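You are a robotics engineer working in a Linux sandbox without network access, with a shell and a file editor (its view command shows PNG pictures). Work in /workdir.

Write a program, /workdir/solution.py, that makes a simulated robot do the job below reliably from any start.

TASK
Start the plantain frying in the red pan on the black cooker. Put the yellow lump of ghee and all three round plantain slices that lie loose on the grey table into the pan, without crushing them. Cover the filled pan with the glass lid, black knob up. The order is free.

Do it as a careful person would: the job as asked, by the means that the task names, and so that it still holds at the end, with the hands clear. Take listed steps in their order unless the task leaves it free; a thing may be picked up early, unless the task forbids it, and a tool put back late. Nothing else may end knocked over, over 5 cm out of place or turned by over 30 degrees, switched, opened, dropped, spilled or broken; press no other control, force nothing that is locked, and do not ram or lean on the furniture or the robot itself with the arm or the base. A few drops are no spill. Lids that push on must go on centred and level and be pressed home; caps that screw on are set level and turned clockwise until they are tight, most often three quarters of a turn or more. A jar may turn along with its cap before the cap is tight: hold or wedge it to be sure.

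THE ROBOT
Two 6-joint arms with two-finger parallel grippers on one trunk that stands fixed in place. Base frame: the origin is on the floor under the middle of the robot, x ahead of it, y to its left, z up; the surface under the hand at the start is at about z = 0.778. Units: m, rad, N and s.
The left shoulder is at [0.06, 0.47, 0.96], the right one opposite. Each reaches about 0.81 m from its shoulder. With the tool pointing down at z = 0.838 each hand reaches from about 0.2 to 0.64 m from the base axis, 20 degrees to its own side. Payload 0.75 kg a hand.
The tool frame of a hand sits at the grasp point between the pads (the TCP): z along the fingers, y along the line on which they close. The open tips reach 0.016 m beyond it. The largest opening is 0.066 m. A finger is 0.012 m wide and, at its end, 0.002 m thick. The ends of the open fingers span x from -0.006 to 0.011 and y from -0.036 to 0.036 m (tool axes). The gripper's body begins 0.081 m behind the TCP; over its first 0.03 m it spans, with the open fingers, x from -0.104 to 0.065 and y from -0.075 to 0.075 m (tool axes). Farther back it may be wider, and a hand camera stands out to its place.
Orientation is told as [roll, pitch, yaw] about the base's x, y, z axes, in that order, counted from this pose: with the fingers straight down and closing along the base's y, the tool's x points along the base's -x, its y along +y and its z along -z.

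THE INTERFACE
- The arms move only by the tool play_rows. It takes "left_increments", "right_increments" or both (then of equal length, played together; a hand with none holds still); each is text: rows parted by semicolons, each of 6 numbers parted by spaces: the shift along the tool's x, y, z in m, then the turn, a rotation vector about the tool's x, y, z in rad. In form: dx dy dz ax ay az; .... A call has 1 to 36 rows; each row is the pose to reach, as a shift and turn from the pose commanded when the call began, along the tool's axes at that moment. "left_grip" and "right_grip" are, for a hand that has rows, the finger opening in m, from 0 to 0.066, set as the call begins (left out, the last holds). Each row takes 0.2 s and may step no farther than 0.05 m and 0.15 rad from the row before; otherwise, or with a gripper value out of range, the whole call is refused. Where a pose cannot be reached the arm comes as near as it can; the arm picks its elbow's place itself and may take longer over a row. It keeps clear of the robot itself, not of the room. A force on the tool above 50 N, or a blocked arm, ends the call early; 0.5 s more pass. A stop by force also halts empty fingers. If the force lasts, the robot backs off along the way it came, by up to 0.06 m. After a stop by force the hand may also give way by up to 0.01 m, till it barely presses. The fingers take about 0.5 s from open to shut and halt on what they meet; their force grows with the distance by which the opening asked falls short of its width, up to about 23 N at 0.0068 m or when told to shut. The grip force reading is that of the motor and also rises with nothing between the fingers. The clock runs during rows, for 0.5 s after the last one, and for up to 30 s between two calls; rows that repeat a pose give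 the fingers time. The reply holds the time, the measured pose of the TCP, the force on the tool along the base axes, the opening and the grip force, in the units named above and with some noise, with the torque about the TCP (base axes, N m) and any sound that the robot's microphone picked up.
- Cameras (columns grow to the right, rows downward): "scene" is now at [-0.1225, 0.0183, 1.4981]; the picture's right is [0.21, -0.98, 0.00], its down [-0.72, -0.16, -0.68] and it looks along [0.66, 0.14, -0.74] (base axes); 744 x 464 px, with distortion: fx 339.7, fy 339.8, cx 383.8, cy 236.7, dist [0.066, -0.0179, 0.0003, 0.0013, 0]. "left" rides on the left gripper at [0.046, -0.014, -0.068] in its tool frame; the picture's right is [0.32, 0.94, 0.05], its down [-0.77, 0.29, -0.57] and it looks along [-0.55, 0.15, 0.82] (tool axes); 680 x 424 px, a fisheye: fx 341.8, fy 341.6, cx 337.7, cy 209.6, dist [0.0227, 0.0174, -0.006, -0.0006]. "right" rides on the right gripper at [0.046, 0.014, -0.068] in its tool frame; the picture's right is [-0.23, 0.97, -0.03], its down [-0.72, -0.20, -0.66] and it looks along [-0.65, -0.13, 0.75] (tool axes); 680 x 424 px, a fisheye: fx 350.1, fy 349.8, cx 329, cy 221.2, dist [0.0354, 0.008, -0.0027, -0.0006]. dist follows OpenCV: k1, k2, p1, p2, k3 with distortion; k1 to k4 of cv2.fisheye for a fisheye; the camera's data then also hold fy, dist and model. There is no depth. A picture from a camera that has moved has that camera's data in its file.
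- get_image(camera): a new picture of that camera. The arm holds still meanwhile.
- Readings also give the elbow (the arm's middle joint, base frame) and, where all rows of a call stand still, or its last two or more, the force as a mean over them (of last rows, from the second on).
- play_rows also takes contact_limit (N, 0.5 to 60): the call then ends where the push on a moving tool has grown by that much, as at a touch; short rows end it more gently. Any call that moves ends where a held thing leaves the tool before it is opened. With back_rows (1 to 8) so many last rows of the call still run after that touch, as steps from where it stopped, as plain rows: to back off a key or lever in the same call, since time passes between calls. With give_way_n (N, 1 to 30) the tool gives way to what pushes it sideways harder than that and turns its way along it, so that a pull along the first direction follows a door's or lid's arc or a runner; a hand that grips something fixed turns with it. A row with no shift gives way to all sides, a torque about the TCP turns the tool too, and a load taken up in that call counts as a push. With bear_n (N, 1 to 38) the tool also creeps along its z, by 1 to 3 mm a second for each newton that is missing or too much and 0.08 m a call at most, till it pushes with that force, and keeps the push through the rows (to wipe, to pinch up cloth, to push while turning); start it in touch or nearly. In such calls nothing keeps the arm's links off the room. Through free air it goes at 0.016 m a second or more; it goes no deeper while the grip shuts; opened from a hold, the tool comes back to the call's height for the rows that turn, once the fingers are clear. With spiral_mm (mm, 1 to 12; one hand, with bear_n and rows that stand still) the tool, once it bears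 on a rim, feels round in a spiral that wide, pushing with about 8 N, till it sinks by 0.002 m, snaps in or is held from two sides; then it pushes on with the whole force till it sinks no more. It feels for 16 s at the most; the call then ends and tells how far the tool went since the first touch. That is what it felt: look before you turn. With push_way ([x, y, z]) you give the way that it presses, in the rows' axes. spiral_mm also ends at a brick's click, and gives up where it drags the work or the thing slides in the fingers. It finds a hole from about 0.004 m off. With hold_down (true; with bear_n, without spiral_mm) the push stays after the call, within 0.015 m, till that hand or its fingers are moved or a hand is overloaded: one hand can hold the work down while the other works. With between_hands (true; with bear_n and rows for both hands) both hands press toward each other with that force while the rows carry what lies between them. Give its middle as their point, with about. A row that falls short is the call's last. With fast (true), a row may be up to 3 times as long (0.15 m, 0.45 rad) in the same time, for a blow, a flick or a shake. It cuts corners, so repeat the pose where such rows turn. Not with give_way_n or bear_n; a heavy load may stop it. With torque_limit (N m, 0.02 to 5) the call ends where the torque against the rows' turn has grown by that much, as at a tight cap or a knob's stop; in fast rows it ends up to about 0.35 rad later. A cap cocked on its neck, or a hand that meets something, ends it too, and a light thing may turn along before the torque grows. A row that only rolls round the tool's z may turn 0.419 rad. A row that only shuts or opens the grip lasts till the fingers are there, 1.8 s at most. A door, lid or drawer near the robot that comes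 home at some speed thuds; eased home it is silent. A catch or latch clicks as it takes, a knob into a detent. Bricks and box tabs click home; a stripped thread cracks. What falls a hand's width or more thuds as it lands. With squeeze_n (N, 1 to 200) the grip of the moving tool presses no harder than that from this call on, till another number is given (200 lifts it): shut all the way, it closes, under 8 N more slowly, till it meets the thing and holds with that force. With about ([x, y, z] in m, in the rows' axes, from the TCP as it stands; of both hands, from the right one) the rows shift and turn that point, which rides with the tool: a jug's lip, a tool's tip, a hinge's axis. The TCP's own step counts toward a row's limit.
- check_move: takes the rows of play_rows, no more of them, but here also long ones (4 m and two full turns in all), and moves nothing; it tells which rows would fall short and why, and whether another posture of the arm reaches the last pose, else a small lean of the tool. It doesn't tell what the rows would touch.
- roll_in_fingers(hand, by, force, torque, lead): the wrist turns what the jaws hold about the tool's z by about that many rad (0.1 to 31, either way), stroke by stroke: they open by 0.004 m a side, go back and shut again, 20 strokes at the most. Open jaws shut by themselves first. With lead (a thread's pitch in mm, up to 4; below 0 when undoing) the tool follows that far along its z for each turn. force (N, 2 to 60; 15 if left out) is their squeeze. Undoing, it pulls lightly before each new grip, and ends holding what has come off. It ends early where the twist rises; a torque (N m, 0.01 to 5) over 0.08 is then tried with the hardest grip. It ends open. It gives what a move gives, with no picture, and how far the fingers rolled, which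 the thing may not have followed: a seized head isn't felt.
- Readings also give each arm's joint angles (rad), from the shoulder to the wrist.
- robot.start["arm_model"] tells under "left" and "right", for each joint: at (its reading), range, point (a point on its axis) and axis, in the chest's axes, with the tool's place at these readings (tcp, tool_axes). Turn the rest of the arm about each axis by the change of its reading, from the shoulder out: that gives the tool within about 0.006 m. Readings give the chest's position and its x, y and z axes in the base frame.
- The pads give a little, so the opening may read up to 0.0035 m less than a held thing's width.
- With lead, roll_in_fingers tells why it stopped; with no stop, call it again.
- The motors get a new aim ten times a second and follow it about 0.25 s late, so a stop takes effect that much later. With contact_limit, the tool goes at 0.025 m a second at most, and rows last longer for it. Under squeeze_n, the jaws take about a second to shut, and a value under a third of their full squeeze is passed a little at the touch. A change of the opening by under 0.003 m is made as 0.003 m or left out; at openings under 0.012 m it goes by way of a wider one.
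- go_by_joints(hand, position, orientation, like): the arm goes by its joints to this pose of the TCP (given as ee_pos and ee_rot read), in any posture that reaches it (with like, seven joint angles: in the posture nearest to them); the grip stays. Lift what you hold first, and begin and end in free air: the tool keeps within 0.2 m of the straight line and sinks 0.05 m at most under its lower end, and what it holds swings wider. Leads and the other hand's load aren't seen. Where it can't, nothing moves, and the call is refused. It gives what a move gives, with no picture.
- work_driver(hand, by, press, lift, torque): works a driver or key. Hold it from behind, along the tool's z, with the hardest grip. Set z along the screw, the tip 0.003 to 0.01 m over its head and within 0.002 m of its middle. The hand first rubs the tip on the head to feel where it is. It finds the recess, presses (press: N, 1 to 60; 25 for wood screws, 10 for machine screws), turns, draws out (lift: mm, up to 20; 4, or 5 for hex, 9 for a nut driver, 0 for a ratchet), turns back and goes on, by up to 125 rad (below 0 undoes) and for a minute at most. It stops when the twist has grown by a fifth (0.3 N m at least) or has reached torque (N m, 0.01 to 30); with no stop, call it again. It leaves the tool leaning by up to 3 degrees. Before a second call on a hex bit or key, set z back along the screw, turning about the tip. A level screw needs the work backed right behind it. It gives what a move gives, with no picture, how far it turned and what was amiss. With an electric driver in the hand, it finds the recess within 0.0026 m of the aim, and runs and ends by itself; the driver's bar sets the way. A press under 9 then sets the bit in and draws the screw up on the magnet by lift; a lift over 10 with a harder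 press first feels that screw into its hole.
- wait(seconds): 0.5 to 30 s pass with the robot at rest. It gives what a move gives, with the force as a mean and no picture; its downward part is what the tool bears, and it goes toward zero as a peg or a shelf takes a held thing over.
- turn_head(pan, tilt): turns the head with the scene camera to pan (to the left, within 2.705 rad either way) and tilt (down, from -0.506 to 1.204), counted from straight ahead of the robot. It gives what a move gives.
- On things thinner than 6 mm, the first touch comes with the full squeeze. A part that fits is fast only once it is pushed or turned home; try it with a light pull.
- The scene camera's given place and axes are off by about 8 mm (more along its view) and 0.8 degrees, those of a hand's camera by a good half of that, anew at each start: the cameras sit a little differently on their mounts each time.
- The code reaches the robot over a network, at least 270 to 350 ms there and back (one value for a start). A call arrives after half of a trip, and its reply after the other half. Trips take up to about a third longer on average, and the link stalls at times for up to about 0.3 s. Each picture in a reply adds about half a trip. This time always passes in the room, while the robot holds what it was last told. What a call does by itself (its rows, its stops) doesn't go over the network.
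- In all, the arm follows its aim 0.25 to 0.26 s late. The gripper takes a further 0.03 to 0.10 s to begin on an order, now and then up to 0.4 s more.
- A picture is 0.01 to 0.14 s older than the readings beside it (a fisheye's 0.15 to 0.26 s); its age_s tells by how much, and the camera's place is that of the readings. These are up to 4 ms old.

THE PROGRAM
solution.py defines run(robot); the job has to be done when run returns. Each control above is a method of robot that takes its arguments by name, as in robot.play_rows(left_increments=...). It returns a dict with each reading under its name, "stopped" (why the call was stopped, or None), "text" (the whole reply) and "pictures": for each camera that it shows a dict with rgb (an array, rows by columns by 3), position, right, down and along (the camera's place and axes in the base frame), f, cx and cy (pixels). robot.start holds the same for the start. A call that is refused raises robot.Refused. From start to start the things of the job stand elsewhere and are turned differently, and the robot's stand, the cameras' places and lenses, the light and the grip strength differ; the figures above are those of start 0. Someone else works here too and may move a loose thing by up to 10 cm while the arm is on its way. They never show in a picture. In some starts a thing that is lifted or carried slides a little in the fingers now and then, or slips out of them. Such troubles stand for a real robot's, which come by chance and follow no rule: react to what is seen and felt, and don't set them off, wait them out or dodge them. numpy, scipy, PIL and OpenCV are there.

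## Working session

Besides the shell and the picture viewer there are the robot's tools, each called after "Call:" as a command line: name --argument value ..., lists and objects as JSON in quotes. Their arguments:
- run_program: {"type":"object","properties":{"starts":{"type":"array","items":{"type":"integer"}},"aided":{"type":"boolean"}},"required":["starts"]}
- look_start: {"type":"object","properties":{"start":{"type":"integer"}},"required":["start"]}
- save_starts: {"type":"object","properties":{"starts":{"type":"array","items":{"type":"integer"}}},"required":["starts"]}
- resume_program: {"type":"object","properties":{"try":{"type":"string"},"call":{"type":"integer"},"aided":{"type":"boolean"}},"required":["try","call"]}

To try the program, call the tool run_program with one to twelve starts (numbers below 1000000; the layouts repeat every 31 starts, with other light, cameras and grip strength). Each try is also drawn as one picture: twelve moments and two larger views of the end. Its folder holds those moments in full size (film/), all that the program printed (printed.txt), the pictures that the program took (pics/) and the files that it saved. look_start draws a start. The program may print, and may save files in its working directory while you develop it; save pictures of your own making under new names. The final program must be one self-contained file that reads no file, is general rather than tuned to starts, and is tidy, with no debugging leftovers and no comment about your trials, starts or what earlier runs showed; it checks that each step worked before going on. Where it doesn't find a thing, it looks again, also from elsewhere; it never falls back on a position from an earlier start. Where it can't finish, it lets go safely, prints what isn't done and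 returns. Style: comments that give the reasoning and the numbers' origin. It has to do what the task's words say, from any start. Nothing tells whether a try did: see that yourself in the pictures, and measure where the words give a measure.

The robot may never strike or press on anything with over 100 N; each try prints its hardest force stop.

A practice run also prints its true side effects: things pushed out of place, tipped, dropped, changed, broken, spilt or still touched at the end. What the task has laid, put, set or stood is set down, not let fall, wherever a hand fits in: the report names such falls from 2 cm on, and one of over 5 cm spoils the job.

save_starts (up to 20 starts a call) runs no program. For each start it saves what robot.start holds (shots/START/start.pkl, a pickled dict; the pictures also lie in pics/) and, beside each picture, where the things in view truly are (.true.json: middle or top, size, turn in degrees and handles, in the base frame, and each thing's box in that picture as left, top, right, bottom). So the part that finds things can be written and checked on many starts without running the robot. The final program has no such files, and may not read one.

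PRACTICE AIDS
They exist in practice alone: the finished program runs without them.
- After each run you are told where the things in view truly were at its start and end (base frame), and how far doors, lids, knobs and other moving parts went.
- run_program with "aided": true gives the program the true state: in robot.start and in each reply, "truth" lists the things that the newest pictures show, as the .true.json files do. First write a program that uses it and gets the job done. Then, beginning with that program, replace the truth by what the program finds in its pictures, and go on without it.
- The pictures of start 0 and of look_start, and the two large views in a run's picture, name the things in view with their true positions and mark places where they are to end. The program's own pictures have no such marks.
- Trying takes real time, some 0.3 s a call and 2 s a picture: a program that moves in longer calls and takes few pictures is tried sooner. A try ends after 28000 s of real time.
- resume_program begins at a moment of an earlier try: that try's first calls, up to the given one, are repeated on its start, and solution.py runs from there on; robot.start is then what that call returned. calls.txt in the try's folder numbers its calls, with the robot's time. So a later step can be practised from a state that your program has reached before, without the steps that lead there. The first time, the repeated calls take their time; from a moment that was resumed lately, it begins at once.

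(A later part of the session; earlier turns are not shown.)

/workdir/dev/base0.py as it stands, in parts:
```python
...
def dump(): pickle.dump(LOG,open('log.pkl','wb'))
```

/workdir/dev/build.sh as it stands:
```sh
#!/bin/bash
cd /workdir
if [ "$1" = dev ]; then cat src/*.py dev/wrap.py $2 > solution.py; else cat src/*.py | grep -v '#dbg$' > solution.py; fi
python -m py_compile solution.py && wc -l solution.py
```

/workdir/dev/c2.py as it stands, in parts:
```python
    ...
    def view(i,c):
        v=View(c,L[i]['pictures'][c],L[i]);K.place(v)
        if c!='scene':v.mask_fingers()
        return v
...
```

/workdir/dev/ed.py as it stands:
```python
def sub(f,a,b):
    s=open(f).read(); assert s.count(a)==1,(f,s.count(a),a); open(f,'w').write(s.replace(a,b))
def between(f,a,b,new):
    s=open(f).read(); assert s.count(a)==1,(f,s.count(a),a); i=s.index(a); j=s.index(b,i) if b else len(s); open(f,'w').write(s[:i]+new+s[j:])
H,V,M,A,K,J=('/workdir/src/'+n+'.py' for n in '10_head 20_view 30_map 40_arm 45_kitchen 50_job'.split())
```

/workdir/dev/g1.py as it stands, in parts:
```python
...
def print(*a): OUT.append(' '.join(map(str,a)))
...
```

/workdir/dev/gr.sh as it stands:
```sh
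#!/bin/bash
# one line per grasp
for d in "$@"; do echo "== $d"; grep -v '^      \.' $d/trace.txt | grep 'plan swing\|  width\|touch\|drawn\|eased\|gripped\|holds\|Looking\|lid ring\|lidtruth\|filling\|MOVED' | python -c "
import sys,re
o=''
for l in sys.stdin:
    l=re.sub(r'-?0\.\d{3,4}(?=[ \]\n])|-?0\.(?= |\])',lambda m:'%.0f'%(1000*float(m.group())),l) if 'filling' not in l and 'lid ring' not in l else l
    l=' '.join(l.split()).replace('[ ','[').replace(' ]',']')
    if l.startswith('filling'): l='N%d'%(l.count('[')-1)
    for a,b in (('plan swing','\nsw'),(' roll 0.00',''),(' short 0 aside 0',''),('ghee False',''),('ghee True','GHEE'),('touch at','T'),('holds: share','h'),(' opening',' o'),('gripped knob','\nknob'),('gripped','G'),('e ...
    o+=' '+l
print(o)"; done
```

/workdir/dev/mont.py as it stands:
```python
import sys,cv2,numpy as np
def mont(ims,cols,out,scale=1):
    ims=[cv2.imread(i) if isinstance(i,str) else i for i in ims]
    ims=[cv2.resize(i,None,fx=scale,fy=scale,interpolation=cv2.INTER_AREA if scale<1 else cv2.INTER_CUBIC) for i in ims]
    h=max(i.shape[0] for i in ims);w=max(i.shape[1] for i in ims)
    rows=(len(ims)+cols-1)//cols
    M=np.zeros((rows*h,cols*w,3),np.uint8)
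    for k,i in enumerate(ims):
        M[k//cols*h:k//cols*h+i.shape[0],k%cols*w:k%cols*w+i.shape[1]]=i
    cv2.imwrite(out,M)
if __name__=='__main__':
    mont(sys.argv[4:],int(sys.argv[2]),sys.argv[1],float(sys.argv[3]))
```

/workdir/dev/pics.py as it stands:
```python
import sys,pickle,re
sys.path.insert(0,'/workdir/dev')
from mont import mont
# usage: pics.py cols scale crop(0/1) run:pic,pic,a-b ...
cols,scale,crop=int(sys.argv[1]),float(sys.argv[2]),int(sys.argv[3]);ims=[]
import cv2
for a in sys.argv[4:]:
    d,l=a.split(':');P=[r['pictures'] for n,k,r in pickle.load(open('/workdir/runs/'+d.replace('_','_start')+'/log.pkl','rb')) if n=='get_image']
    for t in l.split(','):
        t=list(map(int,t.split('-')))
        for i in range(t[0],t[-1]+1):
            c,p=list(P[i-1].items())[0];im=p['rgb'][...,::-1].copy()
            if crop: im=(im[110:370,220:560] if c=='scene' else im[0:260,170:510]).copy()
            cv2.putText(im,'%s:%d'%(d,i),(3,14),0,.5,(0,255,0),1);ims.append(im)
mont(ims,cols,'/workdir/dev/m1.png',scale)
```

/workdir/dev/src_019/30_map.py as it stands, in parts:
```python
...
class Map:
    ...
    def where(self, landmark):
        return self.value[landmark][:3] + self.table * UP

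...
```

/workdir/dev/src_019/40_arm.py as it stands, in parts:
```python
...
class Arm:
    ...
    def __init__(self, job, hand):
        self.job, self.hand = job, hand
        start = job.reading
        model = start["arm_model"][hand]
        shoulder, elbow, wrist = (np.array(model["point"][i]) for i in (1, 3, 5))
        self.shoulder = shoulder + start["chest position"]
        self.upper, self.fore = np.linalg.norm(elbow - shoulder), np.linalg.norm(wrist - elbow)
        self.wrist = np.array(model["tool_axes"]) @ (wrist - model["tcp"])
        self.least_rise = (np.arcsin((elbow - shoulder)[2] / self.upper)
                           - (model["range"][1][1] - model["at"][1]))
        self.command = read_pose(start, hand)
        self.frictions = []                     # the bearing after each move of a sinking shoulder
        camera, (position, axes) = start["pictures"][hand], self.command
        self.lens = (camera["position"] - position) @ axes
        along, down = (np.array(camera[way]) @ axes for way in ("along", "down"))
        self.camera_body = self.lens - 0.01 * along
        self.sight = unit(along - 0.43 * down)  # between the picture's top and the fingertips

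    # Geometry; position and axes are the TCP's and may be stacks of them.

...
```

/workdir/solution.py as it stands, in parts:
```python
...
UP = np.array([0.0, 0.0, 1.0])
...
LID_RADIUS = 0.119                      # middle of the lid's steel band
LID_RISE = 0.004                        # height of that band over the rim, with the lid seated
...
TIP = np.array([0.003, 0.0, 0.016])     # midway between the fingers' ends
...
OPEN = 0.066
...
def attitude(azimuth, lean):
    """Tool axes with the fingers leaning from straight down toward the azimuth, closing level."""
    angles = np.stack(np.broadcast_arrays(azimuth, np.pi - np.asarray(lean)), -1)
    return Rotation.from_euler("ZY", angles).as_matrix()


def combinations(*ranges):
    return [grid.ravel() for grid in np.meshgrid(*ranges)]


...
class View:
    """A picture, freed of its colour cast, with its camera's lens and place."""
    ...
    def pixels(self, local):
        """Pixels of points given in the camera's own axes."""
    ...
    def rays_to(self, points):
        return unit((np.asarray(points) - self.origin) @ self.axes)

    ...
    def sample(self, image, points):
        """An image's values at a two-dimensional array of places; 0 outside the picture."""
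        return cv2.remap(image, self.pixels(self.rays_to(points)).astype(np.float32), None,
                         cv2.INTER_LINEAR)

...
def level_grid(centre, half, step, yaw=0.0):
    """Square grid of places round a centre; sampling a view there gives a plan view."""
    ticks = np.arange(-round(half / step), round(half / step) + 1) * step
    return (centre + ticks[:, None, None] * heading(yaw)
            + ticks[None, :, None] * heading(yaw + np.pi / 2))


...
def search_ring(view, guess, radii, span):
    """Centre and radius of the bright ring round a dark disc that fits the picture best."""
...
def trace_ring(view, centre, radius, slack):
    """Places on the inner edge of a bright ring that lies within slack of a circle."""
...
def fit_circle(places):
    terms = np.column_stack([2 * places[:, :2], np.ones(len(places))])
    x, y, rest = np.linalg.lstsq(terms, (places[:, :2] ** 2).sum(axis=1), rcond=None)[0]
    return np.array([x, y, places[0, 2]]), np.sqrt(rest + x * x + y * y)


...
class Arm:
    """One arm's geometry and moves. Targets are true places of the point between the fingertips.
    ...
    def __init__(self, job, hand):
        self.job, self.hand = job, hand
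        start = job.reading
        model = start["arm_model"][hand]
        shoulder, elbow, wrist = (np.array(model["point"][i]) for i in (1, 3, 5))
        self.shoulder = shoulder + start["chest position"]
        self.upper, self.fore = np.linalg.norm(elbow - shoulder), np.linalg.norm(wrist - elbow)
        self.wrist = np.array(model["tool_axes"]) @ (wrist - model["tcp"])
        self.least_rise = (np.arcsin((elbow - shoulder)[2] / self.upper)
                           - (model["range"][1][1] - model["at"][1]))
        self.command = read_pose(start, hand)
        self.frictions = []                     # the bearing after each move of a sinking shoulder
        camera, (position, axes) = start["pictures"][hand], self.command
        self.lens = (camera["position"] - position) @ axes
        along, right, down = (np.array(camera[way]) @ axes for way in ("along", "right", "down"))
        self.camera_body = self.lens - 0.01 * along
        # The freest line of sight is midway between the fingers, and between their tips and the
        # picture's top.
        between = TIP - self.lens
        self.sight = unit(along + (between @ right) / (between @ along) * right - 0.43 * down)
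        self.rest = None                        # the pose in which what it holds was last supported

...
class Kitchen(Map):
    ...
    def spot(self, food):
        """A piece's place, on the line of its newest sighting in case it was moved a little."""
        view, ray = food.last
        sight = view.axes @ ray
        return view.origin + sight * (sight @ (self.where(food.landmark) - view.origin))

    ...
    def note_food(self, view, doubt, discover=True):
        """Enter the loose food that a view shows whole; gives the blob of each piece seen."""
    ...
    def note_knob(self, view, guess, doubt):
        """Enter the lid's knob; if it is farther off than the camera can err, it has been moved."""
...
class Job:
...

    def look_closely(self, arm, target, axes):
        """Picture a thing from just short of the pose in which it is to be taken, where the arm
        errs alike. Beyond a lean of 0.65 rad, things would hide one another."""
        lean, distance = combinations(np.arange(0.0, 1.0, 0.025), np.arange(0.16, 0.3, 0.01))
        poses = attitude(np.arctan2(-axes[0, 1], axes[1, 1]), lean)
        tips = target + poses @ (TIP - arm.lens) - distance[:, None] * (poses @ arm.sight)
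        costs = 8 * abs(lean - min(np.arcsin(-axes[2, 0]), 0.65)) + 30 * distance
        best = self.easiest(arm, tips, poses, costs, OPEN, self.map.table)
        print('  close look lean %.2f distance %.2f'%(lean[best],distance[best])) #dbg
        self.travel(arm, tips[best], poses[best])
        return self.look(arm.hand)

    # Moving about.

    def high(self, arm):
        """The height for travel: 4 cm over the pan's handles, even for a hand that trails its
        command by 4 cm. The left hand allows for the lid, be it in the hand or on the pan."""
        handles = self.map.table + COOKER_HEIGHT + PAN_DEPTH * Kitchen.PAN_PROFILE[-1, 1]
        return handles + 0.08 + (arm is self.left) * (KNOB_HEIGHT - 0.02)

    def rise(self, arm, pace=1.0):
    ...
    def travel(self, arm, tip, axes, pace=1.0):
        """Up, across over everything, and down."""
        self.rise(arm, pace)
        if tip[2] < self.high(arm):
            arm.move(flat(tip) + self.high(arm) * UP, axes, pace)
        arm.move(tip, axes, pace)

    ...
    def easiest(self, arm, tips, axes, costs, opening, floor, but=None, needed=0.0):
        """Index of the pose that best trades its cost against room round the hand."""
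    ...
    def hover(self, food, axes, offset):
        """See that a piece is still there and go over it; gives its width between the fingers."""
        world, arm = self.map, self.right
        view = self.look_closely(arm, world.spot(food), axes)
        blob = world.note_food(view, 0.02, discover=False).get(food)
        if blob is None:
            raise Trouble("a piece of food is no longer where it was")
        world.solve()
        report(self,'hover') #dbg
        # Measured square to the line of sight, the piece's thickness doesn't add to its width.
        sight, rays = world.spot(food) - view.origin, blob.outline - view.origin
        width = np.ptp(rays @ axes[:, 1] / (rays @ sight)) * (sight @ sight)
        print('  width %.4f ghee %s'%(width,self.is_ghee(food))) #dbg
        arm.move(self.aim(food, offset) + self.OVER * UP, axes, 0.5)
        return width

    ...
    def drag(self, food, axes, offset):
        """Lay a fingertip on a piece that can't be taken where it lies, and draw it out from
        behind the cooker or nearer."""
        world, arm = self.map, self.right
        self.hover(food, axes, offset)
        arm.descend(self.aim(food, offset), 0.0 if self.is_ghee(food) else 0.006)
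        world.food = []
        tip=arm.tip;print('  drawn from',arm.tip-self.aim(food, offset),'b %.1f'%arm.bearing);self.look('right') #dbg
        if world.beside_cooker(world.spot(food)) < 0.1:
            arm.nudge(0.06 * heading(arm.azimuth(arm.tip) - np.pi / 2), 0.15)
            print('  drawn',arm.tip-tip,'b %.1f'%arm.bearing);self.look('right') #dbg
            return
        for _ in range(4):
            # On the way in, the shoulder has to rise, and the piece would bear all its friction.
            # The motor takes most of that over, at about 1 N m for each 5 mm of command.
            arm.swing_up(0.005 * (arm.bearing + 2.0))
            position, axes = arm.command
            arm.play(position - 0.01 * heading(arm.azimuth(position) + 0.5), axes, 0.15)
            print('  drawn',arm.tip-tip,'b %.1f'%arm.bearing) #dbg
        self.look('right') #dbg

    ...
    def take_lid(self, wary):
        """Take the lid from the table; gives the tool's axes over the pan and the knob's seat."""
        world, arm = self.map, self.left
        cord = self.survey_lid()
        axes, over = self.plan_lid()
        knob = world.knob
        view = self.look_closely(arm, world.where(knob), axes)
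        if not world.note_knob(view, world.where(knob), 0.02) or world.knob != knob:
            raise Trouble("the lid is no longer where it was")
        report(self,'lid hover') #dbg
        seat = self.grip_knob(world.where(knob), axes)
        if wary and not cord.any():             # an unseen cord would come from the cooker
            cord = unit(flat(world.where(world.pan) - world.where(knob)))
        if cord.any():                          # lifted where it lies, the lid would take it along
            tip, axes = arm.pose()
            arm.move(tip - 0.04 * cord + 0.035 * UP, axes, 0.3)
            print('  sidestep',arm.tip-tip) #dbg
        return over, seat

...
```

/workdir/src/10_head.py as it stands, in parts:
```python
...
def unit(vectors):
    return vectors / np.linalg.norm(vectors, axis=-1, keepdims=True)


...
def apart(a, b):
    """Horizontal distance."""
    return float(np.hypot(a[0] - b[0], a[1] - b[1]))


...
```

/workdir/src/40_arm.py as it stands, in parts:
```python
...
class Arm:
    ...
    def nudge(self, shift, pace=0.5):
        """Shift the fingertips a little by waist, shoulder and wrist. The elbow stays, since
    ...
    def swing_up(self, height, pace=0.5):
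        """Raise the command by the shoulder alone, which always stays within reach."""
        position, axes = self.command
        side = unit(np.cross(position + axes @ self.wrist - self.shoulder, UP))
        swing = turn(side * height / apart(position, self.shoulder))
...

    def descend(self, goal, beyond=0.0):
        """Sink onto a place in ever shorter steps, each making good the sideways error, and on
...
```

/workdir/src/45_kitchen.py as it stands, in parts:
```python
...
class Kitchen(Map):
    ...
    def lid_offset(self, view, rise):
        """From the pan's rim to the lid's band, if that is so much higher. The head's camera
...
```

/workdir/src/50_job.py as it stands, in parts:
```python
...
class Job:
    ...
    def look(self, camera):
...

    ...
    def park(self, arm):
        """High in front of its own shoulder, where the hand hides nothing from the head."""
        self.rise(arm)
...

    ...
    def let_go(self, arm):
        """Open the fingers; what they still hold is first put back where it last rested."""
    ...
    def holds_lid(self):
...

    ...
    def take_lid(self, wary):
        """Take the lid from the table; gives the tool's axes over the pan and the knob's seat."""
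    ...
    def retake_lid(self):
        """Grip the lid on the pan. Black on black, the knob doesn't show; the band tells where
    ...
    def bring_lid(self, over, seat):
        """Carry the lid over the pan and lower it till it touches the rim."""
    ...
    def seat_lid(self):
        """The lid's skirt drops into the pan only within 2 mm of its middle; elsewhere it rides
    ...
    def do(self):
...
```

```bash
cd /workdir; n=$(grep -n 'gripped knob' runs/021_start76/trace.txt | head -1 | cut -d: -f1); sed -n "$((n)),$((n+6))p" runs/021_start76/trace.txt | cut -c1-170; python - <<'E'
import pickle,numpy as np
L=pickle.load(open('runs/021_start76/log.pkl','rb'))
for i in list(range(236,241))+list(range(251,258)):
    n,k,r=L[i]
    T={t['name']:t for t in r.get('truth') or []}
    print(i,n,r.get('left_force'),r.get('left_ft_torque'),*[(T[a]['centre'],T[a].get('tilt')) for a in ('red kadai pan','glass pan lid') if a in T])
E
grep -h -B1 '  lifted' runs/01[567]_*/trace.txt | grep ' l ' | cut -c1-150 | head -20
```

```text
  gripped knob [-0.0004  0.0001 -0.0022] 0.0403 b 2.0
  [pic 54 call 236 left]
      . 352.7 l 6 cmd [0.5076 0.4511 0.9333] err [ -8.1   0.7 -32.3] [0.5 4.4 0.3] b -6.9 w 0.0403 24.5 q [0.335, 0.276, 0.0, 1.958, -0.967, 0.885, 2.037] None
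      . 355.1 l 8 cmd [0.4991 0.4496 1.0619] err [ -1.1  -3.1 -35.8] [0.7 4.5 0.2] b -6.6 w 0.0403 24.5 q [0.337, 0.126, 0.0, 1.679, -0.709, 1.225, 1.59] None
  [pic 55 call 239 scene]
  rim scene 109 [-0. -0.  0.] 0.1168
      . 362.6 l 30 cmd [ 0.4903 -0.0201  1.0585] err [  0.7   2.4 -28.5] [2.2 2.4 0.5] b -1.7 w 0.0403 24.0 q [0.845, 0.689, 0.0, 0.754, 0.009, 1.075, 0.038] None
236 get_image None None ([0.49, -0.024, 0.886], 0) ([0.488, 0.45, 0.811], 0)
237 play_rows [5.8, -2.1, -16.8] [-0.03, -0.1, -0.25] ([0.49, -0.024, 0.886], 0) ([0.502, 0.445, 0.874], 8)
238 play_rows [-0.1, -0.8, -17.0] [0.04, -0.23, -0.21] ([0.49, -0.024, 0.886], 0) ([0.5, 0.442, 1.001], 4)
239 get_image None None ([0.49, -0.024, 0.886], 0) ([0.5, 0.442, 1.001], 4)
240 play_rows [-24.1, 28.4, -19.3] [-0.23, -0.18, 0.05] ([0.49, -0.024, 0.886], 0) ([0.488, -0.023, 1.007], 2)
251 play_rows [-16.2, 18.1, -2.6] [0.19, -0.18, 0.06] ([0.49, -0.024, 0.886], 0) ([0.487, -0.025, 0.935], 1)
252 play_rows [-5.6, 6.6, 4.0] [0.31, 0.18, 0.0] ([0.49, -0.024, 0.886], 0) ([0.488, -0.025, 0.935], 1)
253 get_image None None ([0.49, -0.024, 0.886], 0) ([0.488, -0.025, 0.935], 1)
254 play_rows [-15.2, 18.5, -2.5] [-0.1, -0.33, 0.03] ([0.49, -0.024, 0.886], 0) ([0.488, -0.025, 0.935], 1)
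255 play_rows [5.4, -7.5, 1.5] [0.26, 0.05, 0.01] ([0.49, -0.024, 0.886], 0) ([0.487, -0.024, 0.936], 1)
256 play_rows [3.9, -4.1, 1.9] [0.2, 0.04, 0.01] ([0.49, -0.024, 0.886], 0) ([0.487, -0.024, 0.935], 1)
257 play_rows [5.6, -5.8, -5.3] [-0.16, -0.21, 0.0] ([0.49, -0.024, 0.886], 0) ([0.487, -0.024, 0.935], 1)
      . 86.3 l 6 cmd [ 0.42   -0.0149  1.0464] err [  1.7  -0.6 -46.7] [4.  2.7 0.1] b -8.2 w 0.0392 27.8 q [0.953, 0.52, 0.0, 1.124, -0.087, 0.941, 0
      . 94.5 l 6 cmd [0.4864 0.0026 1.0407] err [  0.6   0.2 -54.2] [4.1 3.8 0.2] b -7.6 w 0.0353 33.0 q [0.826, 0.595, 0.0, 1.065, 0.019, 0.86, -0.03
      . 111.8 l 6 cmd [0.4683 0.0182 1.0401] err [ -0.   -0.5 -41.4] [ 3.1  2.9 -0.2] b -5.8 w 0.0367 30.9 q [0.819, 0.543, 0.0, 1.084, 0.07, 0.969, -
```

```bash
cd /workdir && python - <<'E'
import pickle,numpy as np,cv2,sys
sys.path.insert(0,'dev')
from mont import mont
L=pickle.load(open('runs/021_start76/log.pkl','rb'))
P=[r['pictures'] for n,k,r in L if n=='get_image'];ims=[]
for i in (55,57,58,59):
    c,p=list(P[i-1].items())[0];im=p['rgb'][...,::-1].copy()
    im=cv2.resize(im[150:290,280:505],(680,424),interpolation=cv2.INTER_CUBIC) if c=='scene' else im
    cv2.putText(im,str(i),(3,14),0,.5,(0,255,0),1);ims.append(im)
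mont(ims,2,'dev/m1.png',0.9)
E
```

```text
(no output)
```

View /workdir/dev/m1.png

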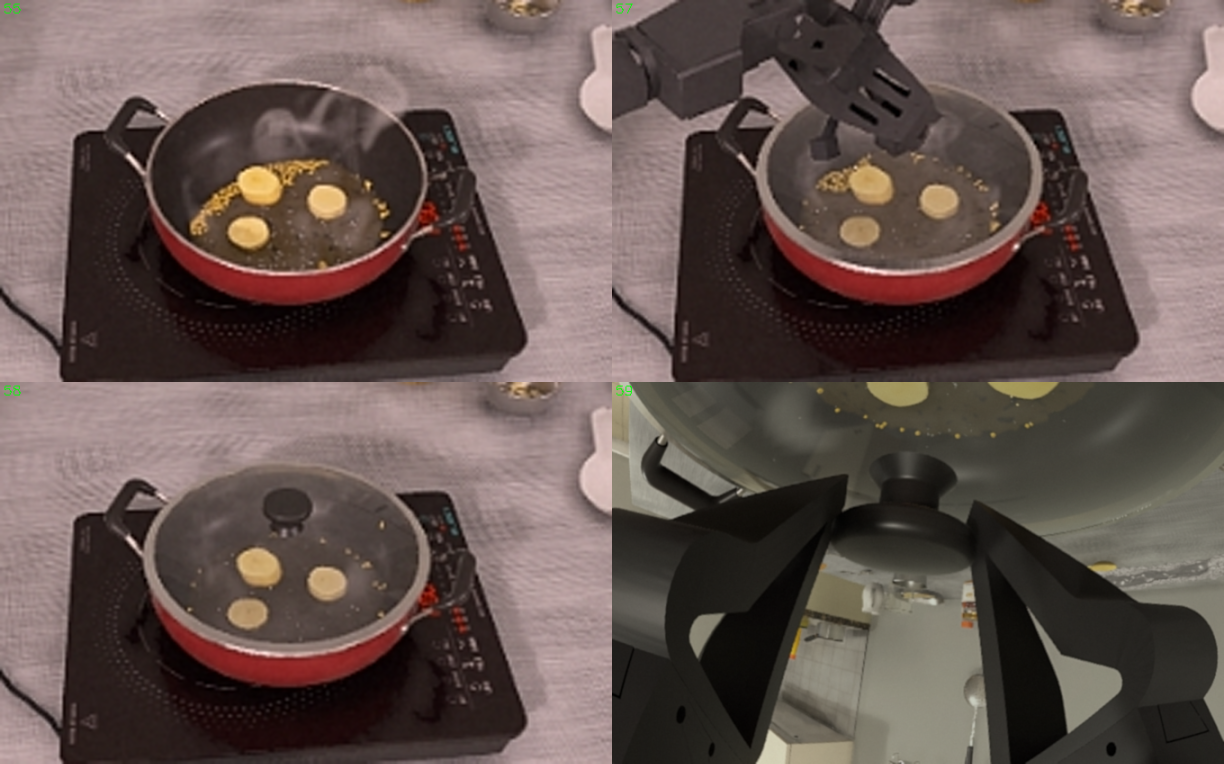

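```bash
cd /workdir && cat > dev/ff.py <<'E'
import sys,pickle,numpy as np
R=[]
for d in sys.argv[1:]:
    L=pickle.load(open(d+'/log.pkl','rb'));o=[]
    for h in ('left','right'):
        rows=[(np.linalg.norm(r[h+'_force']),r[h+'_joint angles'][3],r[h+'_joint angles'][5],r[h+'_grasp_force']>15) for n,k,r in L if n=='play_rows' and h+'_increments' in k]
        R+=rows
        if rows: o.append('%s %.0f@%.2f%s'%(h[0],*max(rows)[:2],'L'*max(rows)[3]))
    print(d[5:].replace('start',''),*o,end=' | ')
R=np.array(R);print()
for lid in (0,1):
  for a in np.arange(0.2,1.6,0.15):
    s=R[(R[:,1]>=a)&(R[:,1]<a+.15)&(R[:,3]==lid)]
    if len(s): print('lid' if lid else 'free','%.2f'%a,len(s),np.percentile(s[:,0],[50,90,100]).round(),end='; ')
  print()
E
python dev/ff.py runs/01[567]_start* runs/019_start* runs/021*
```

```text
015_1 l 29@0.75 r 35@0.50 | 015_14 l 42@0.56L r 39@0.73 | 015_16 l 34@0.92L r 33@0.62 | 015_21 l 38@0.76L r 34@0.60 | 015_23 l 31@0.94L r 37@0.76 | 015_28 l 32@0.70 r 39@0.67 | 015_3 l 28@0.88L r 38@0.72 | 015_4 l 27@0.79 r 40@0.64 | 015_6 l 28@0.95L r 37@0.71 | 015_8 l 35@0.88L r 36@0.61 | 016_13 l 34@0.96L r 34@0.72 | 016_14 l 39@0.76L r 30@0.86 | 016_21 l 36@0.81L r 30@0.71 | 016_28 l 34@0.88L r 29@0.86 | 016_3 l 28@0.89L r 30@0.74 | 016_4 l 32@0.92L r 29@0.86 | 017_10 l 30@0.77 r 35@0.55 | 017_11 l 33@0.96L r 33@0.74 | 017_12 l 29@0.92L r 33@0.64 | 017_17 l 29@0.89L r 41@0.67 | 017_34 l 30@0.98L r 41@0.60 | 017_45 l 11@1.35 r 38@0.67 | 017_47 l 31@0.84 r 39@0.71 | 017_54 l 28@0.94L r 34@0.65 | 017_59 l 31@0.95L r 39@0.65 | 017_9 l 36@0.90L r 36@0.64 | 019_10 l 10@1.36 r 38@0.83 | 019_12 l 7@1.35 r 36@0.65 | 019_14 l 12@1.34 r 41@0.64 | 019_16 l 10@1.35 r 34@0.62 | 019_45 l 9@1.35 r 36@0.75 | 019_47 l 10@1.35 r 37@0.69 | 021_76 l 42@0.75L r 36@0.81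 | 
free 0.35 91 [29. 34. 35.]; free 0.50 510 [31. 34. 41.]; free 0.65 1134 [23. 33. 41.]; free 0.80 544 [21. 30. 38.]; free 0.95 499 [12. 26. 32.]; free 1.10 748 [10. 21. 28.]; free 1.25 668 [ 9. 17. 27.]; free 1.40 46 [ 8. 17. 20.]; free 1.55 27 [11. 17. 17.]; 
lid 0.35 1 [34. 34. 34.]; lid 0.50 2 [38. 41. 42.]; lid 0.65 6 [29. 40. 42.]; lid 0.80 85 [16. 33. 41.]; lid 0.95 187 [11. 25. 34.]; lid 1.10 306 [11. 21. 31.]; lid 1.25 9 [12. 16. 17.]; lid 1.40 4 [ 9. 13. 14.]; lid 1.55 11 [14. 16. 17.]; 
```

```bash
cd /workdir && dev/build.sh >/dev/null && cat > dev/f3data.py <<'E'
import sys,pickle,glob,numpy as np
D=[]
for d in sorted(glob.glob('runs/0*_start*')):
    if int(d[5:8])<14: continue
    try: L=pickle.load(open(d+'/log.pkl','rb'))
    except Exception: continue
    bare=None;lids=[]
    for n,k,r in L:
        if n=='get_image' and k['camera']=='scene':
            T={t['name']:t for t in r.get('truth') or []}
            if 'red kadai pan' not in T: continue
            p=np.array(T['red kadai pan']['centre']);l=np.array(T['glass pan lid']['centre']) if 'glass pan lid' in T else None
            if l is None or np.linalg.norm((l-p)[:2])>0.25:
                if not lids: bare=(r['pictures']['scene'],p)
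            elif (l-p)[2]<0.056 and np.linalg.norm((l-p)[:2])<0.02: lids.append((r['pictures']['scene'],l,p))
    if lids: D.append((d[5:],bare,[lids[0],lids[len(lids)//2],lids[-1]]))
pickle.dump(D,open('dev/f3.pkl','wb'));print(len(D))
E
python dev/f3data.py; cat > dev/f3.py <<'E'
import sys,pickle,numpy as np
sys.path.insert(0,'/workdir')
from solution import *
D=pickle.load(open('/workdir/dev/f3.pkl','rb'))
def band(view,guess,span,radii):
    step=.001
    grid = level_grid(guess, span + LID_RADIUS + 0.02, step)
    disc = cv2.getStructuringElement(cv2.MORPH_ELLIPSE, (23, 23))
    narrow = cv2.morphologyEx(view.sample(view.rgb[..., 2].copy(), grid), cv2.MORPH_TOPHAT, disc)
    out=[]
    for radius in radii:
        distance = np.linalg.norm(level_grid(np.zeros(3), radius + 0.01, step), axis=2)
        b = np.exp(-0.5 * ((distance - radius) / 0.003) ** 2)
        score=cv2.filter2D(np.minimum(narrow, 0.6), -1, b / b.sum())* (np.linalg.norm(grid - guess, axis=2) <= span)
        peak = np.maximum(score - 0.95 * score.max(), 1e-12)
        out.append((score.max(),np.tensordot(peak, grid, 2) / peak.sum(),radius))
    return max(out,key=lambda o:o[0])[1:]
E={'band':[],'edge':[]}
for name,(pic,p),lids in D:
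    v=View('scene',pic,None);rim=p+[0,0,0.019]
    c,r=fit_circle(trace_ring(v,*search_ring(v,rim,.118*np.linspace(.9,1.1,11),.05),.01))
    R=LID_RADIUS*np.linspace(.98,1.02,5);b0,r0=band(v,c,.01,R);o=[]
    for pic,l,pp in lids:
        w=View('scene',pic,None);rise=LID_RISE+(l-pp)[2]-.047;true=(l-p)[:2]
        b1,r1=band(w,b0+rise*UP,.05,R);e=(b1-b0)[:2]-true
        pl=trace_ring(w,b1,r1-.005,.007);c2,r2=fit_circle(pl);e2=(c2-c)[:2]-true
        E['band'].append(e);E['edge'].append(e2)
        o.append('%4.1f %4.1f r%.0f |%4.1f %4.1f dr%.1f n%d'%(*e*1e3,r1*1e3,*e2*1e3,(r2-r)*1e3,len(pl)))
    print(name.replace('start',''),'r0 %.0f'%(r0*1e3),o[0],' ## ',o[-1])
for k,e in E.items(): print(k,np.mean(e,0)*1e3,np.std(e,0)*1e3,abs(e-np.mean(e,0)).max(0)*1e3)
E
python dev/f3.py; dev/build.sh dev >/dev/null
```

```text
31
014_0 r0 121 -0.5 -0.1 r120 |-1.8  1.3 dr-5.4 n47  ##  -0.4 -0.0 r120 | 0.2  0.5 dr-4.4 n52
014_1 r0 121 -2.2  1.2 r121 | 9.5  1.2 dr-0.2 n64  ##  -0.1  0.7 r121 | 1.9  0.7 dr-2.1 n67
014_14 r0 120 -1.7 -0.6 r119 | 2.4 -0.4 dr-3.2 n69  ##   0.4  0.4 r119 | 2.4  0.7 dr-4.0 n74
014_16 r0 121 -0.3  0.3 r120 | 1.9  0.2 dr-3.4 n82  ##   0.1  0.5 r120 | 2.0  0.4 dr-3.1 n89
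014_2 r0 120 -0.4 -0.3 r120 | 2.9 -0.5 dr-2.9 n68  ##   0.2  0.3 r119 | 2.7  0.4 dr-2.9 n68
014_5 r0 118 -0.2 -0.3 r117 | 2.6 -0.5 dr-3.4 n59  ##   0.3  0.0 r117 | 1.4 -0.1 dr-3.4 n72
014_6 r0 117  0.1  0.6 r117 | 4.3 -0.0 dr-3.1 n31  ##   1.6  0.3 r117 | 2.4 -0.0 dr-4.1 n38
015_1 r0 121 -0.5 -0.6 r120 | 0.8 -0.8 dr-3.1 n62  ##  -0.6  0.2 r120 | 0.7  0.0 dr-3.1 n85
015_14 r0 120 -3.7 -0.5 r118 |-2.1  1.7 dr-6.3 n66  ##  -2.9 -0.6 r118 | 2.6 -0.1 dr-3.2 n69
015_16 r0 121 -1.9  1.6 r119 |-1.7 -1.6 dr-6.9 n85  ##   0.8  0.5 r120 | 2.9  0.4 dr-3.1 n89
015_21 r0 121 -1.6  0.7 r121 | 3.3  1.3 dr-3.1 n63  ##   1.1 -0.0 r121 | 2.6  0.3 dr-3.7 n62
015_23 r0 117 -1.0 -0.1 r117 | 1.0 -0.5 dr-3.3 n68  ##  -0.8 -0.2 r117 | 1.1 -0.5 dr-3.3 n68
015_3 r0 119 -0.8  2.2 r118 | 1.3  2.0 dr-2.3 n80  ##  -1.1  0.5 r117 | 2.0  0.8 dr-3.0 n81
015_6 r0 117  0.3  0.3 r117 | 2.2  0.3 dr-3.3 n37  ##  -0.0  0.1 r117 | 2.7  0.1 dr-2.8 n39
015_8 r0 120 -1.4  1.6 r119 | 3.5  1.5 dr-3.5 n39  ##  -0.1 -0.4 r119 | 2.0 -0.5 dr-3.8 n47
016_13 r0 117  0.8  0.4 r117 | 1.2  0.1 dr-4.3 n82  ##  -0.3 -0.4 r117 | 0.7 -0.4 dr-3.0 n90
016_14 r0 120 -2.0  1.4 r119 | 2.5  1.0 dr-3.4 n71  ##  -1.5  0.9 r119 | 2.3  0.9 dr-2.7 n83
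016_21 r0 121 -0.1  0.0 r120 | 2.7  0.1 dr-3.6 n82  ##   0.9 -0.2 r120 | 2.6 -0.0 dr-3.7 n85
016_28 r0 118 -1.9 -0.4 r117 | 2.1 -0.1 dr-2.7 n88  ##  -0.6  0.4 r117 | 2.1  0.5 dr-3.0 n99
016_3 r0 119 -0.3  0.4 r118 | 2.5  0.6 dr-3.1 n80  ##   0.5 -0.6 r117 | 4.1 -0.1 dr-3.2 n78
016_4 r0 117  0.8  0.7 r117 | 2.7  0.2 dr-2.7 n96  ##   1.5  0.6 r117 | 3.0  0.2 dr-2.7 n96
017_10 r0 118  0.4  0.8 r117 | 2.1  0.5 dr-3.3 n74  ##   0.5  0.7 r117 | 2.1  0.6 dr-3.1 n63
017_11 r0 121  1.2  0.0 r121 | 1.3  0.2 dr-4.0 n69  ##   1.7  0.0 r121 | 1.1  0.2 dr-4.1 n66
017_12 r0 121 -1.6 -0.1 r120 | 1.4 -0.2 dr-3.8 n81  ##  -0.9 -0.3 r120 | 0.8 -0.4 dr-3.9 n75
017_17 r0 121 -1.0  0.1 r120 | 1.4  0.4 dr-3.4 n64  ##  -0.0 -0.0 r120 | 1.9  0.4 dr-3.3 n56
017_34 r0 121 -2.1 -0.8 r120 | 1.6 -0.8 dr-4.1 n82  ##  -1.0  0.3 r120 | 1.9  0.5 dr-3.5 n89
017_47 r0 119 -0.7  0.3 r118 | 2.2  0.5 dr-3.0 n69  ##  -0.4  0.3 r118 | 2.5  0.5 dr-2.9 n66
017_54 r0 120 -2.0  1.8 r119 | 2.5  0.8 dr-2.9 n61  ##  -1.1  0.5 r119 | 1.3  0.3 dr-3.2 n51
017_59 r0 120 -3.0 -1.1 r118 |-1.1  0.4 dr-5.6 n33  ##  -0.5  0.8 r119 | 1.4  1.0 dr-4.1 n41
017_9 r0 121 -0.0 -0.8 r120 | 2.3 -0.4 dr-3.4 n72  ##  -0.2 -0.8 r120 | 1.9 -0.5 dr-3.5 n70
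021_76 r0 121 -1.9  0.3 r120 | 2.6  0.5 dr-3.7 n66  ##  -1.4  0.1 r120 | 1.7  0.4 dr-3.4 n68
band [-0.5250675   0.14842263] [1.04459772 0.65689777] [3.13015334 2.08236945]
edge [1.91131482 0.20466924] [1.41813496 0.60314185] [7.61715752 1.8470958 ]
```

```bash
cd /workdir/dev && python - <<'E'
from ed import *
between(J,'''    def seat_lid(self):''','''    def do(self):''','''    def seat_lid(self):
        """The lid's skirt drops into the pan only within 2 mm of its middle; elsewhere it rides
        on the rim, 3 mm higher. Shift it till it is seen where a seated lid is."""
        world, arm = self.map, self.left
        for _ in range(3):
            view = self.look("scene")
            if np.linalg.norm(world.lid_offset(view, LID_RISE)) < 0.002:
                return
            offset = world.lid_offset(view, LID_RISE + 0.003)
            distance = np.linalg.norm(offset)
            if distance < 0.009:                # short slides, as the picture may err by 3 mm
                arm.nudge(-min(1.2 * distance, 0.004) * unit(offset) - 0.001 * UP)
                continue
            # Farther off, its other edge hangs inside the pan and would drag that along.
            goal = arm.tip - offset
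            arm.nudge(0.002 * unit(offset))
            arm.swing_up(0.08)
            print('  lifted',arm.tip-goal) #dbg
            arm.descend(goal, 0.02)

    def cover(self):
        """Put the lid on the pan; tells whether it is seen to sit there with the hand gone."""
        world, arm = self.map, self.left
        on_pan = False
        for attempt in range(6):
            # A lid within 1 cm covers the pan; if it is over 5 mm off, one more try is worth it.
            tolerance = 0.01 if on_pan else 0.005
            try:
                if on_pan:
                    self.retake_lid()
                else:
                    self.bring_lid(*self.take_lid(wary=attempt > 0))
                self.seat_lid()
            except Trouble as trouble:
                print(f"Looking again: {trouble}.")
            taken, kept = arm.rest is not None, self.holds_lid()
            self.let_go(arm)
            on_pan = taken and apart(arm.tip, world.where(world.pan)) < 0.06
            self.park(arm)
            if on_pan and kept:
                if np.linalg.norm(world.lid_offset(self.look("scene"), LID_RISE)) < tolerance:
                    return True
        return False

''')
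E
cd ..; dev/build.sh dev
```

```text
1701 solution.py
```

Call:
run_program --starts '[24,78]' --aided true

```text
start 24: the program ran to its end; ended at 317 s after 203 calls; force stops 0; side effects: none; picture: runs/022_start24/film.png
truly, at the start (base frame, m): ghee lump middle [0.623, -0.225, 0.797]; red kadai pan middle [0.419, -0.109, 0.894], turned 80.0 degrees; plantain slice middle [0.62, -0.305, 0.793]; plantain slice middle [0.595, -0.375, 0.795]; plantain slice middle [0.678, -0.265, 0.793]; glass pan lid middle [0.431, 0.336, 0.818], turned 127.0 degrees; lock key middle [0.299, -0.209, 0.847], slid to -0.0 (shut 0.0, open 0.001); timer key middle [0.324, -0.21, 0.847], slid to -0.0 (shut 0.0, open 0.001); down key middle [0.347, -0.211, 0.847], slid to -0.0 (shut 0.0, open 0.001); induction cooker middle [0.406, -0.057, 0.818], turned -2.0 degrees
truly, at the end (base frame, m): red kadai pan middle [0.42, -0.11, 0.894], turned 80.0 degrees; glass pan lid middle [0.42, -0.111, 0.94], turned 147.0 degrees; induction cooker cord middle [0.319, 0.416, 0.816]; socket switch middle [0.416, 0.759, 0.978], turned to 8.0 degrees (shut -8.0, open 8.0); induction cooker plug middle [0.49, 0.754, 0.978], turned -2.0 degrees; timer key middle [0.324, -0.21, 0.847], slid to -0.0 (shut 0.0, open 0.001); down key middle [0.347, -0.211, 0.847], slid to -0.0 (shut 0.0, open 0.001); lock key middle [0.299, -0.209, 0.847], slid to -0.0 (shut 0.0, open 0.001); up key middle [0.461, -0.215, 0.847], slid to -0.0 (shut 0.0, open 0.001)
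truly, parts that move: lock key slides from 0 (shut) to 1 (open) mm: -0 at the start, -0 to -0 on the way, -0 at the end; timer key slides from 0 (shut) to 1 (open) mm: -0 at the start, -0 to -0 on the way, -0 at the end; down key slides from 0 (shut) to 1 (open) mm: -0 at the start, -0 to -0 on the way, -0 at the end; socket switch turns from -8 (shut) to 8 (open) degrees: 8 at the start, 8 to 8 on the way, 8 at the end; menu key slides from 0 (shut) to 1 (open) mm: -0 at the start, -0 to -0 on the way, -0 at the end; power key slides from 0 (shut) to 1 (open) mm: -0 at the start, -0 to -0 on the way, -0 at the end; up key slides from 0 (shut) to 1 (open) mm: -0 at the start, -0 to -0 on the way, -0 at the end

start 78: the program ran to its end; ended at 528 s after 320 calls; force stops 0; side effects: none; picture: runs/022_start78/film.png
truly, at the start (base frame, m): ghee lump middle [0.656, -0.071, 0.782]; red kadai pan middle [0.427, 0.022, 0.879], turned -144.0 degrees; plantain slice middle [0.665, -0.15, 0.778]; plantain slice middle [0.65, -0.223, 0.78]; plantain slice middle [0.717, -0.103, 0.778]; glass pan lid middle [0.435, 0.533, 0.804], turned 174.0 degrees; lock key middle [0.334, -0.099, 0.832], slid to -0.0 (shut 0.0, open 0.001); timer key middle [0.358, -0.097, 0.832], slid to -0.0 (shut 0.0, open 0.001); down key middle [0.381, -0.094, 0.832], slid to -0.0 (shut 0.0, open 0.001); induction cooker middle [0.419, 0.066, 0.803], turned 6.0 degrees
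truly, at the end (base frame, m): ghee lump middle [0.378, 0.017, 0.842]; red kadai pan middle [0.427, 0.022, 0.879], turned -144.0 degrees; plantain slice middle [0.464, 0.02, 0.842]; plantain slice middle [0.423, 0.065, 0.844]; plantain slice middle [0.417, -0.018, 0.842]; glass pan lid middle [0.435, 0.533, 0.804], turned 174.0 degrees; induction cooker cord middle [0.438, 0.521, 0.801]
truly, parts that move: lock key slides from 0 (shut) to 1 (open) mm: -0 at the start, -0 to -0 on the way, -0 at the end; timer key slides from 0 (shut) to 1 (open) mm: -0 at the start, -0 to -0 on the way, -0 at the end; down key slides from 0 (shut) to 1 (open) mm: -0 at the start, -0 to -0 on the way, -0 at the end; up key slides from 0 (shut) to 1 (open) mm: -0 at the start, -0 to -0 on the way, -0 at the end; menu key slides from 0 (shut) to 1 (open) mm: -0 at the start, -0 to -0 on the way, -0 at the end; power key slides from 0 (shut) to 1 (open) mm: -0 at the start, -0 to -0 on the way, -0 at the end; socket switch turns from -8 (shut) to 8 (open) degrees: 8 at the start, 8 to 8 on the way, 8 at the end; kitchen scale tare button slides from 0 (shut) to 2 (open) mm: -0 at the start, -0 to -0 on the way, -0 at the end
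Looking again: the lid is no longer where it was.
Looking again: the lid is no longer where it was.
Looking again: the lid is no longer where it was.
Looking again: the lid is no longer where it was.
Looking again: the lid is no longer where it was.
Looking again: the lid is no longer where it was.
Not done: the pan is not covered.
```

```bash
cd /workdir && grep -v '^      \.' runs/022_start78/trace.txt | sed -n '/knobs/,$p' | head -22 | cut -c1-150; dev/gr.sh runs/022_start78 | cut -c1-200 | sed -n '3,9p'; n=$(grep -B3 'lid is no longer' runs/022_start78/trace.txt | grep -o 'pic [0-9]*' | head -1 | cut -d' ' -f2); python dev/pics.py 2 0.8 0 022_78:$((n-4)),$((n-2))-$n
```

```text
  knobs left [(array([-0.0053, -0.0018, -0.    ]), np.float64(0.0405))]
  knobs scene [(array([0.0044, 0.002 , 0.0005]), np.float64(0.0399))]
  cord [-0.1164 -4.1123  0.    ]
  easiest cost 0.45 room 0.0784 0.4227
  easiest cost 0.70 room 0.1948 0.1714
  lid lean 0.45 swing 0.70
  easiest cost 4.80 room 0.2267 0.3572
  close look lean 0.45 distance 0.16
  [pic 60 call 245 left]
  knobs left []
Looking again: the lid is no longer where it was.
  [pic 61 call 251 scene]
  rim scene 116 [ 0.0001 -0.      0.    ] 0.1184
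  [pic 62 call 253 left]
  rim left 78 [ 0.0008 -0.0013  0.    ] 0.1194
  [pic 63 call 256 left]
  knobs left [(array([-0.0014, -0.0011,  0.    ]), np.float64(0.0408))]
  knobs scene [(array([0.0017, 0.0017, 0.0004]), np.float64(0.0399))]
  cord [-0.1306 -4.1696  0.    ]
  easiest cost 0.45 room 0.0784 0.4229
  easiest cost 0.70 room 0.1946 0.1715
  lid lean 0.45 swing 0.70
sw 0.00 lean 0.65 w 40 w 39  T [0 0 -1] b 4.7 E [0 0 0] b 0.2 h 0.98 o 66 G [1 0 1] o 34 b 0.1 h 0.98 o 34 h 1.00 o 34 N1 
sw 0.09 lean 0.83 w 40 w 41  T [1 0 1] b 6.5 E [1 1 0] b 0.1 h 1.00 o 66 G [2 2 2] o 34 b 0.3 h 0.94 o 34 h 0.86 o 34 N2 
sw -0.13 lean 0.98 short 0 aside -33 w 37 w 36  drawn from [1 1 0] b 6.2 drawn [-5 -7 3] b -6.2 drawn [-10 -12 -1] b -3.1 drawn [-19 -21 -8] b -4.9 drawn [-24 -26 -10] b -3.7 N2 
sw -0.09 lean 0.98 short 0 aside -33 w 37 w 37  drawn from [1 0 0] b 5.4 drawn [-6 -6 1] b -3.7 drawn [-12 -12 0] b -3.2 drawn [-18 -19 -0] b -1.9 drawn [-24 -27 -0] b -2.2 N2 
sw 0.27 lean 0.85 w 38 w 37  T [-0 0 0] b 5.6 E [1 2 2] b -1.0 h 0.94 o 66 G [1 1 2] o 31 b -0.2 h 0.94 o 31 h 0.76 o 31 N3 
sw 0.41 lean 0.98 short 6 aside -33 w 46 w 46 GHEE drawn from [-0 0 2] b 4.7 drawn [31 -49 -1] b 3.4 N3 
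sw 0.41 lean 0.85 w 51 w 53 GHEE T [-0 1 0] b 6.7 E [2 1 1] b -0.2 h 1.00 o 66 G [1 2 0] o 39 b -0.8 h 1.00 o 39 h 1.00 o 39 N4 Looking again: the lid is no longer where it was. Looking again: the lid
```

View /workdir/dev/m1.png

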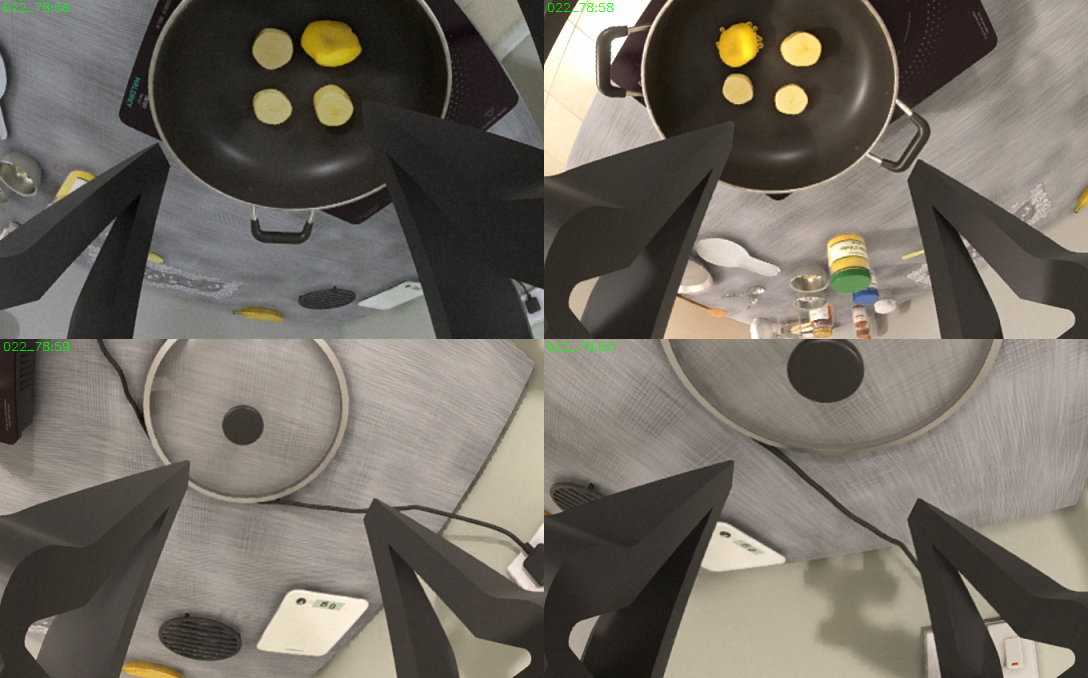

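```bash
cd /workdir/dev && python - <<'E'
from ed import *
between(A,'''        along, right, down = ''','''        self.rest = None''','''        along, down = (np.array(camera[way]) @ axes for way in ("along", "down"))
        self.camera_body = self.lens - 0.01 * along
        # The camera's freest line of sight is midway between the fingers, just above their tips.
        self.sight = unit(unit(TIP - self.lens) - 0.12 * down)
''')
between(J,'''    def look_closely(''','''    # Moving about.''','''    def close_looks(self, arm, target, axes):
        """Pictures of a thing from just short of the pose in which it is to be taken, where the
        arm errs alike, then from farther off. Beyond a lean of 0.65 rad, things hide each other."""
        for nearest, wanted in ((0.16, min(np.arcsin(-axes[2, 0]), 0.65)), (0.23, 0.3)):
            lean, distance = combinations(np.arange(0.0, 1.0, 0.025), np.arange(nearest, 0.3, 0.01))
            poses = attitude(np.arctan2(-axes[0, 1], axes[1, 1]), lean)
            tips = target + poses @ (TIP - arm.lens) - distance[:, None] * (poses @ arm.sight)
            costs = 8 * abs(lean - wanted) + 30 * distance
            best = self.easiest(arm, tips, poses, costs, OPEN, self.map.table)
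            print('  close look lean %.2f distance %.2f'%(lean[best],distance[best])) #dbg
            self.travel(arm, tips[best], poses[best])
            yield self.look(arm.hand)

''')
sub(J,'''        view = self.look_closely(arm, world.spot(food), axes)
        blob = world.note_food(view, 0.02, discover=False).get(food)
        if blob is None:
''','''        for view in self.close_looks(arm, world.spot(food), axes):
            blob = world.note_food(view, 0.02, discover=False).get(food)
            if blob:
                break
        else:
''')
sub(J,'''        knob = world.knob
        view = self.look_closely(arm, world.where(knob), axes)
        if not world.note_knob(view, world.where(knob), 0.02) or world.knob != knob:
''','''        knob = world.knob
        seen = any(world.note_knob(view, world.where(knob), 0.02)
                   for view in self.close_looks(arm, world.where(knob), axes))
        if not seen or world.knob != knob:
''')
sub(J,'for each 5 mm of command','for each 4 mm of command')
sub(J,'arm.swing_up(0.005 * (arm.bearing + 2.0))','arm.swing_up(0.004 * (arm.bearing + 2.0))')
E
cd ..; dev/build.sh; python - <<'E'
import pickle,glob,numpy as np
from solution import *
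R={'left':[],'right':[]}
for f in glob.glob('shots/*/start.pkl'):
    s=pickle.load(open(f,'rb'))
    class J: reading=s
    for h in R:
        a=Arm(J,h);v=View(h,s['pictures'][h],s);p,ax=v.tool
        px=v.pixels(v.rays_to(p+ax@(a.lens+.16*a.sight)));tips=[v.pixels(v.rays_to(p+ax@(TIP+[0,k*.033,0]))) for k in (1,-1)]
        old=v.pixels(v.rays_to(p+ax@(a.lens+.16*unit(np.array([-.36,0,1])))))
        R[h].append([*px,*[np.linalg.norm(px-t) for t in tips],*old])
for h in R: print(h,np.min(R[h],0).round(),np.max(R[h],0).round())
E
dev/build.sh dev
```

```text
1627 solution.py
left [302.  88. 116. 106. 271.  68.] [388. 170. 140. 128. 338. 139.]
right [275.  87. 104. 116. 325.  64.] [387. 176. 130. 140. 405. 140.]
1703 solution.py
```

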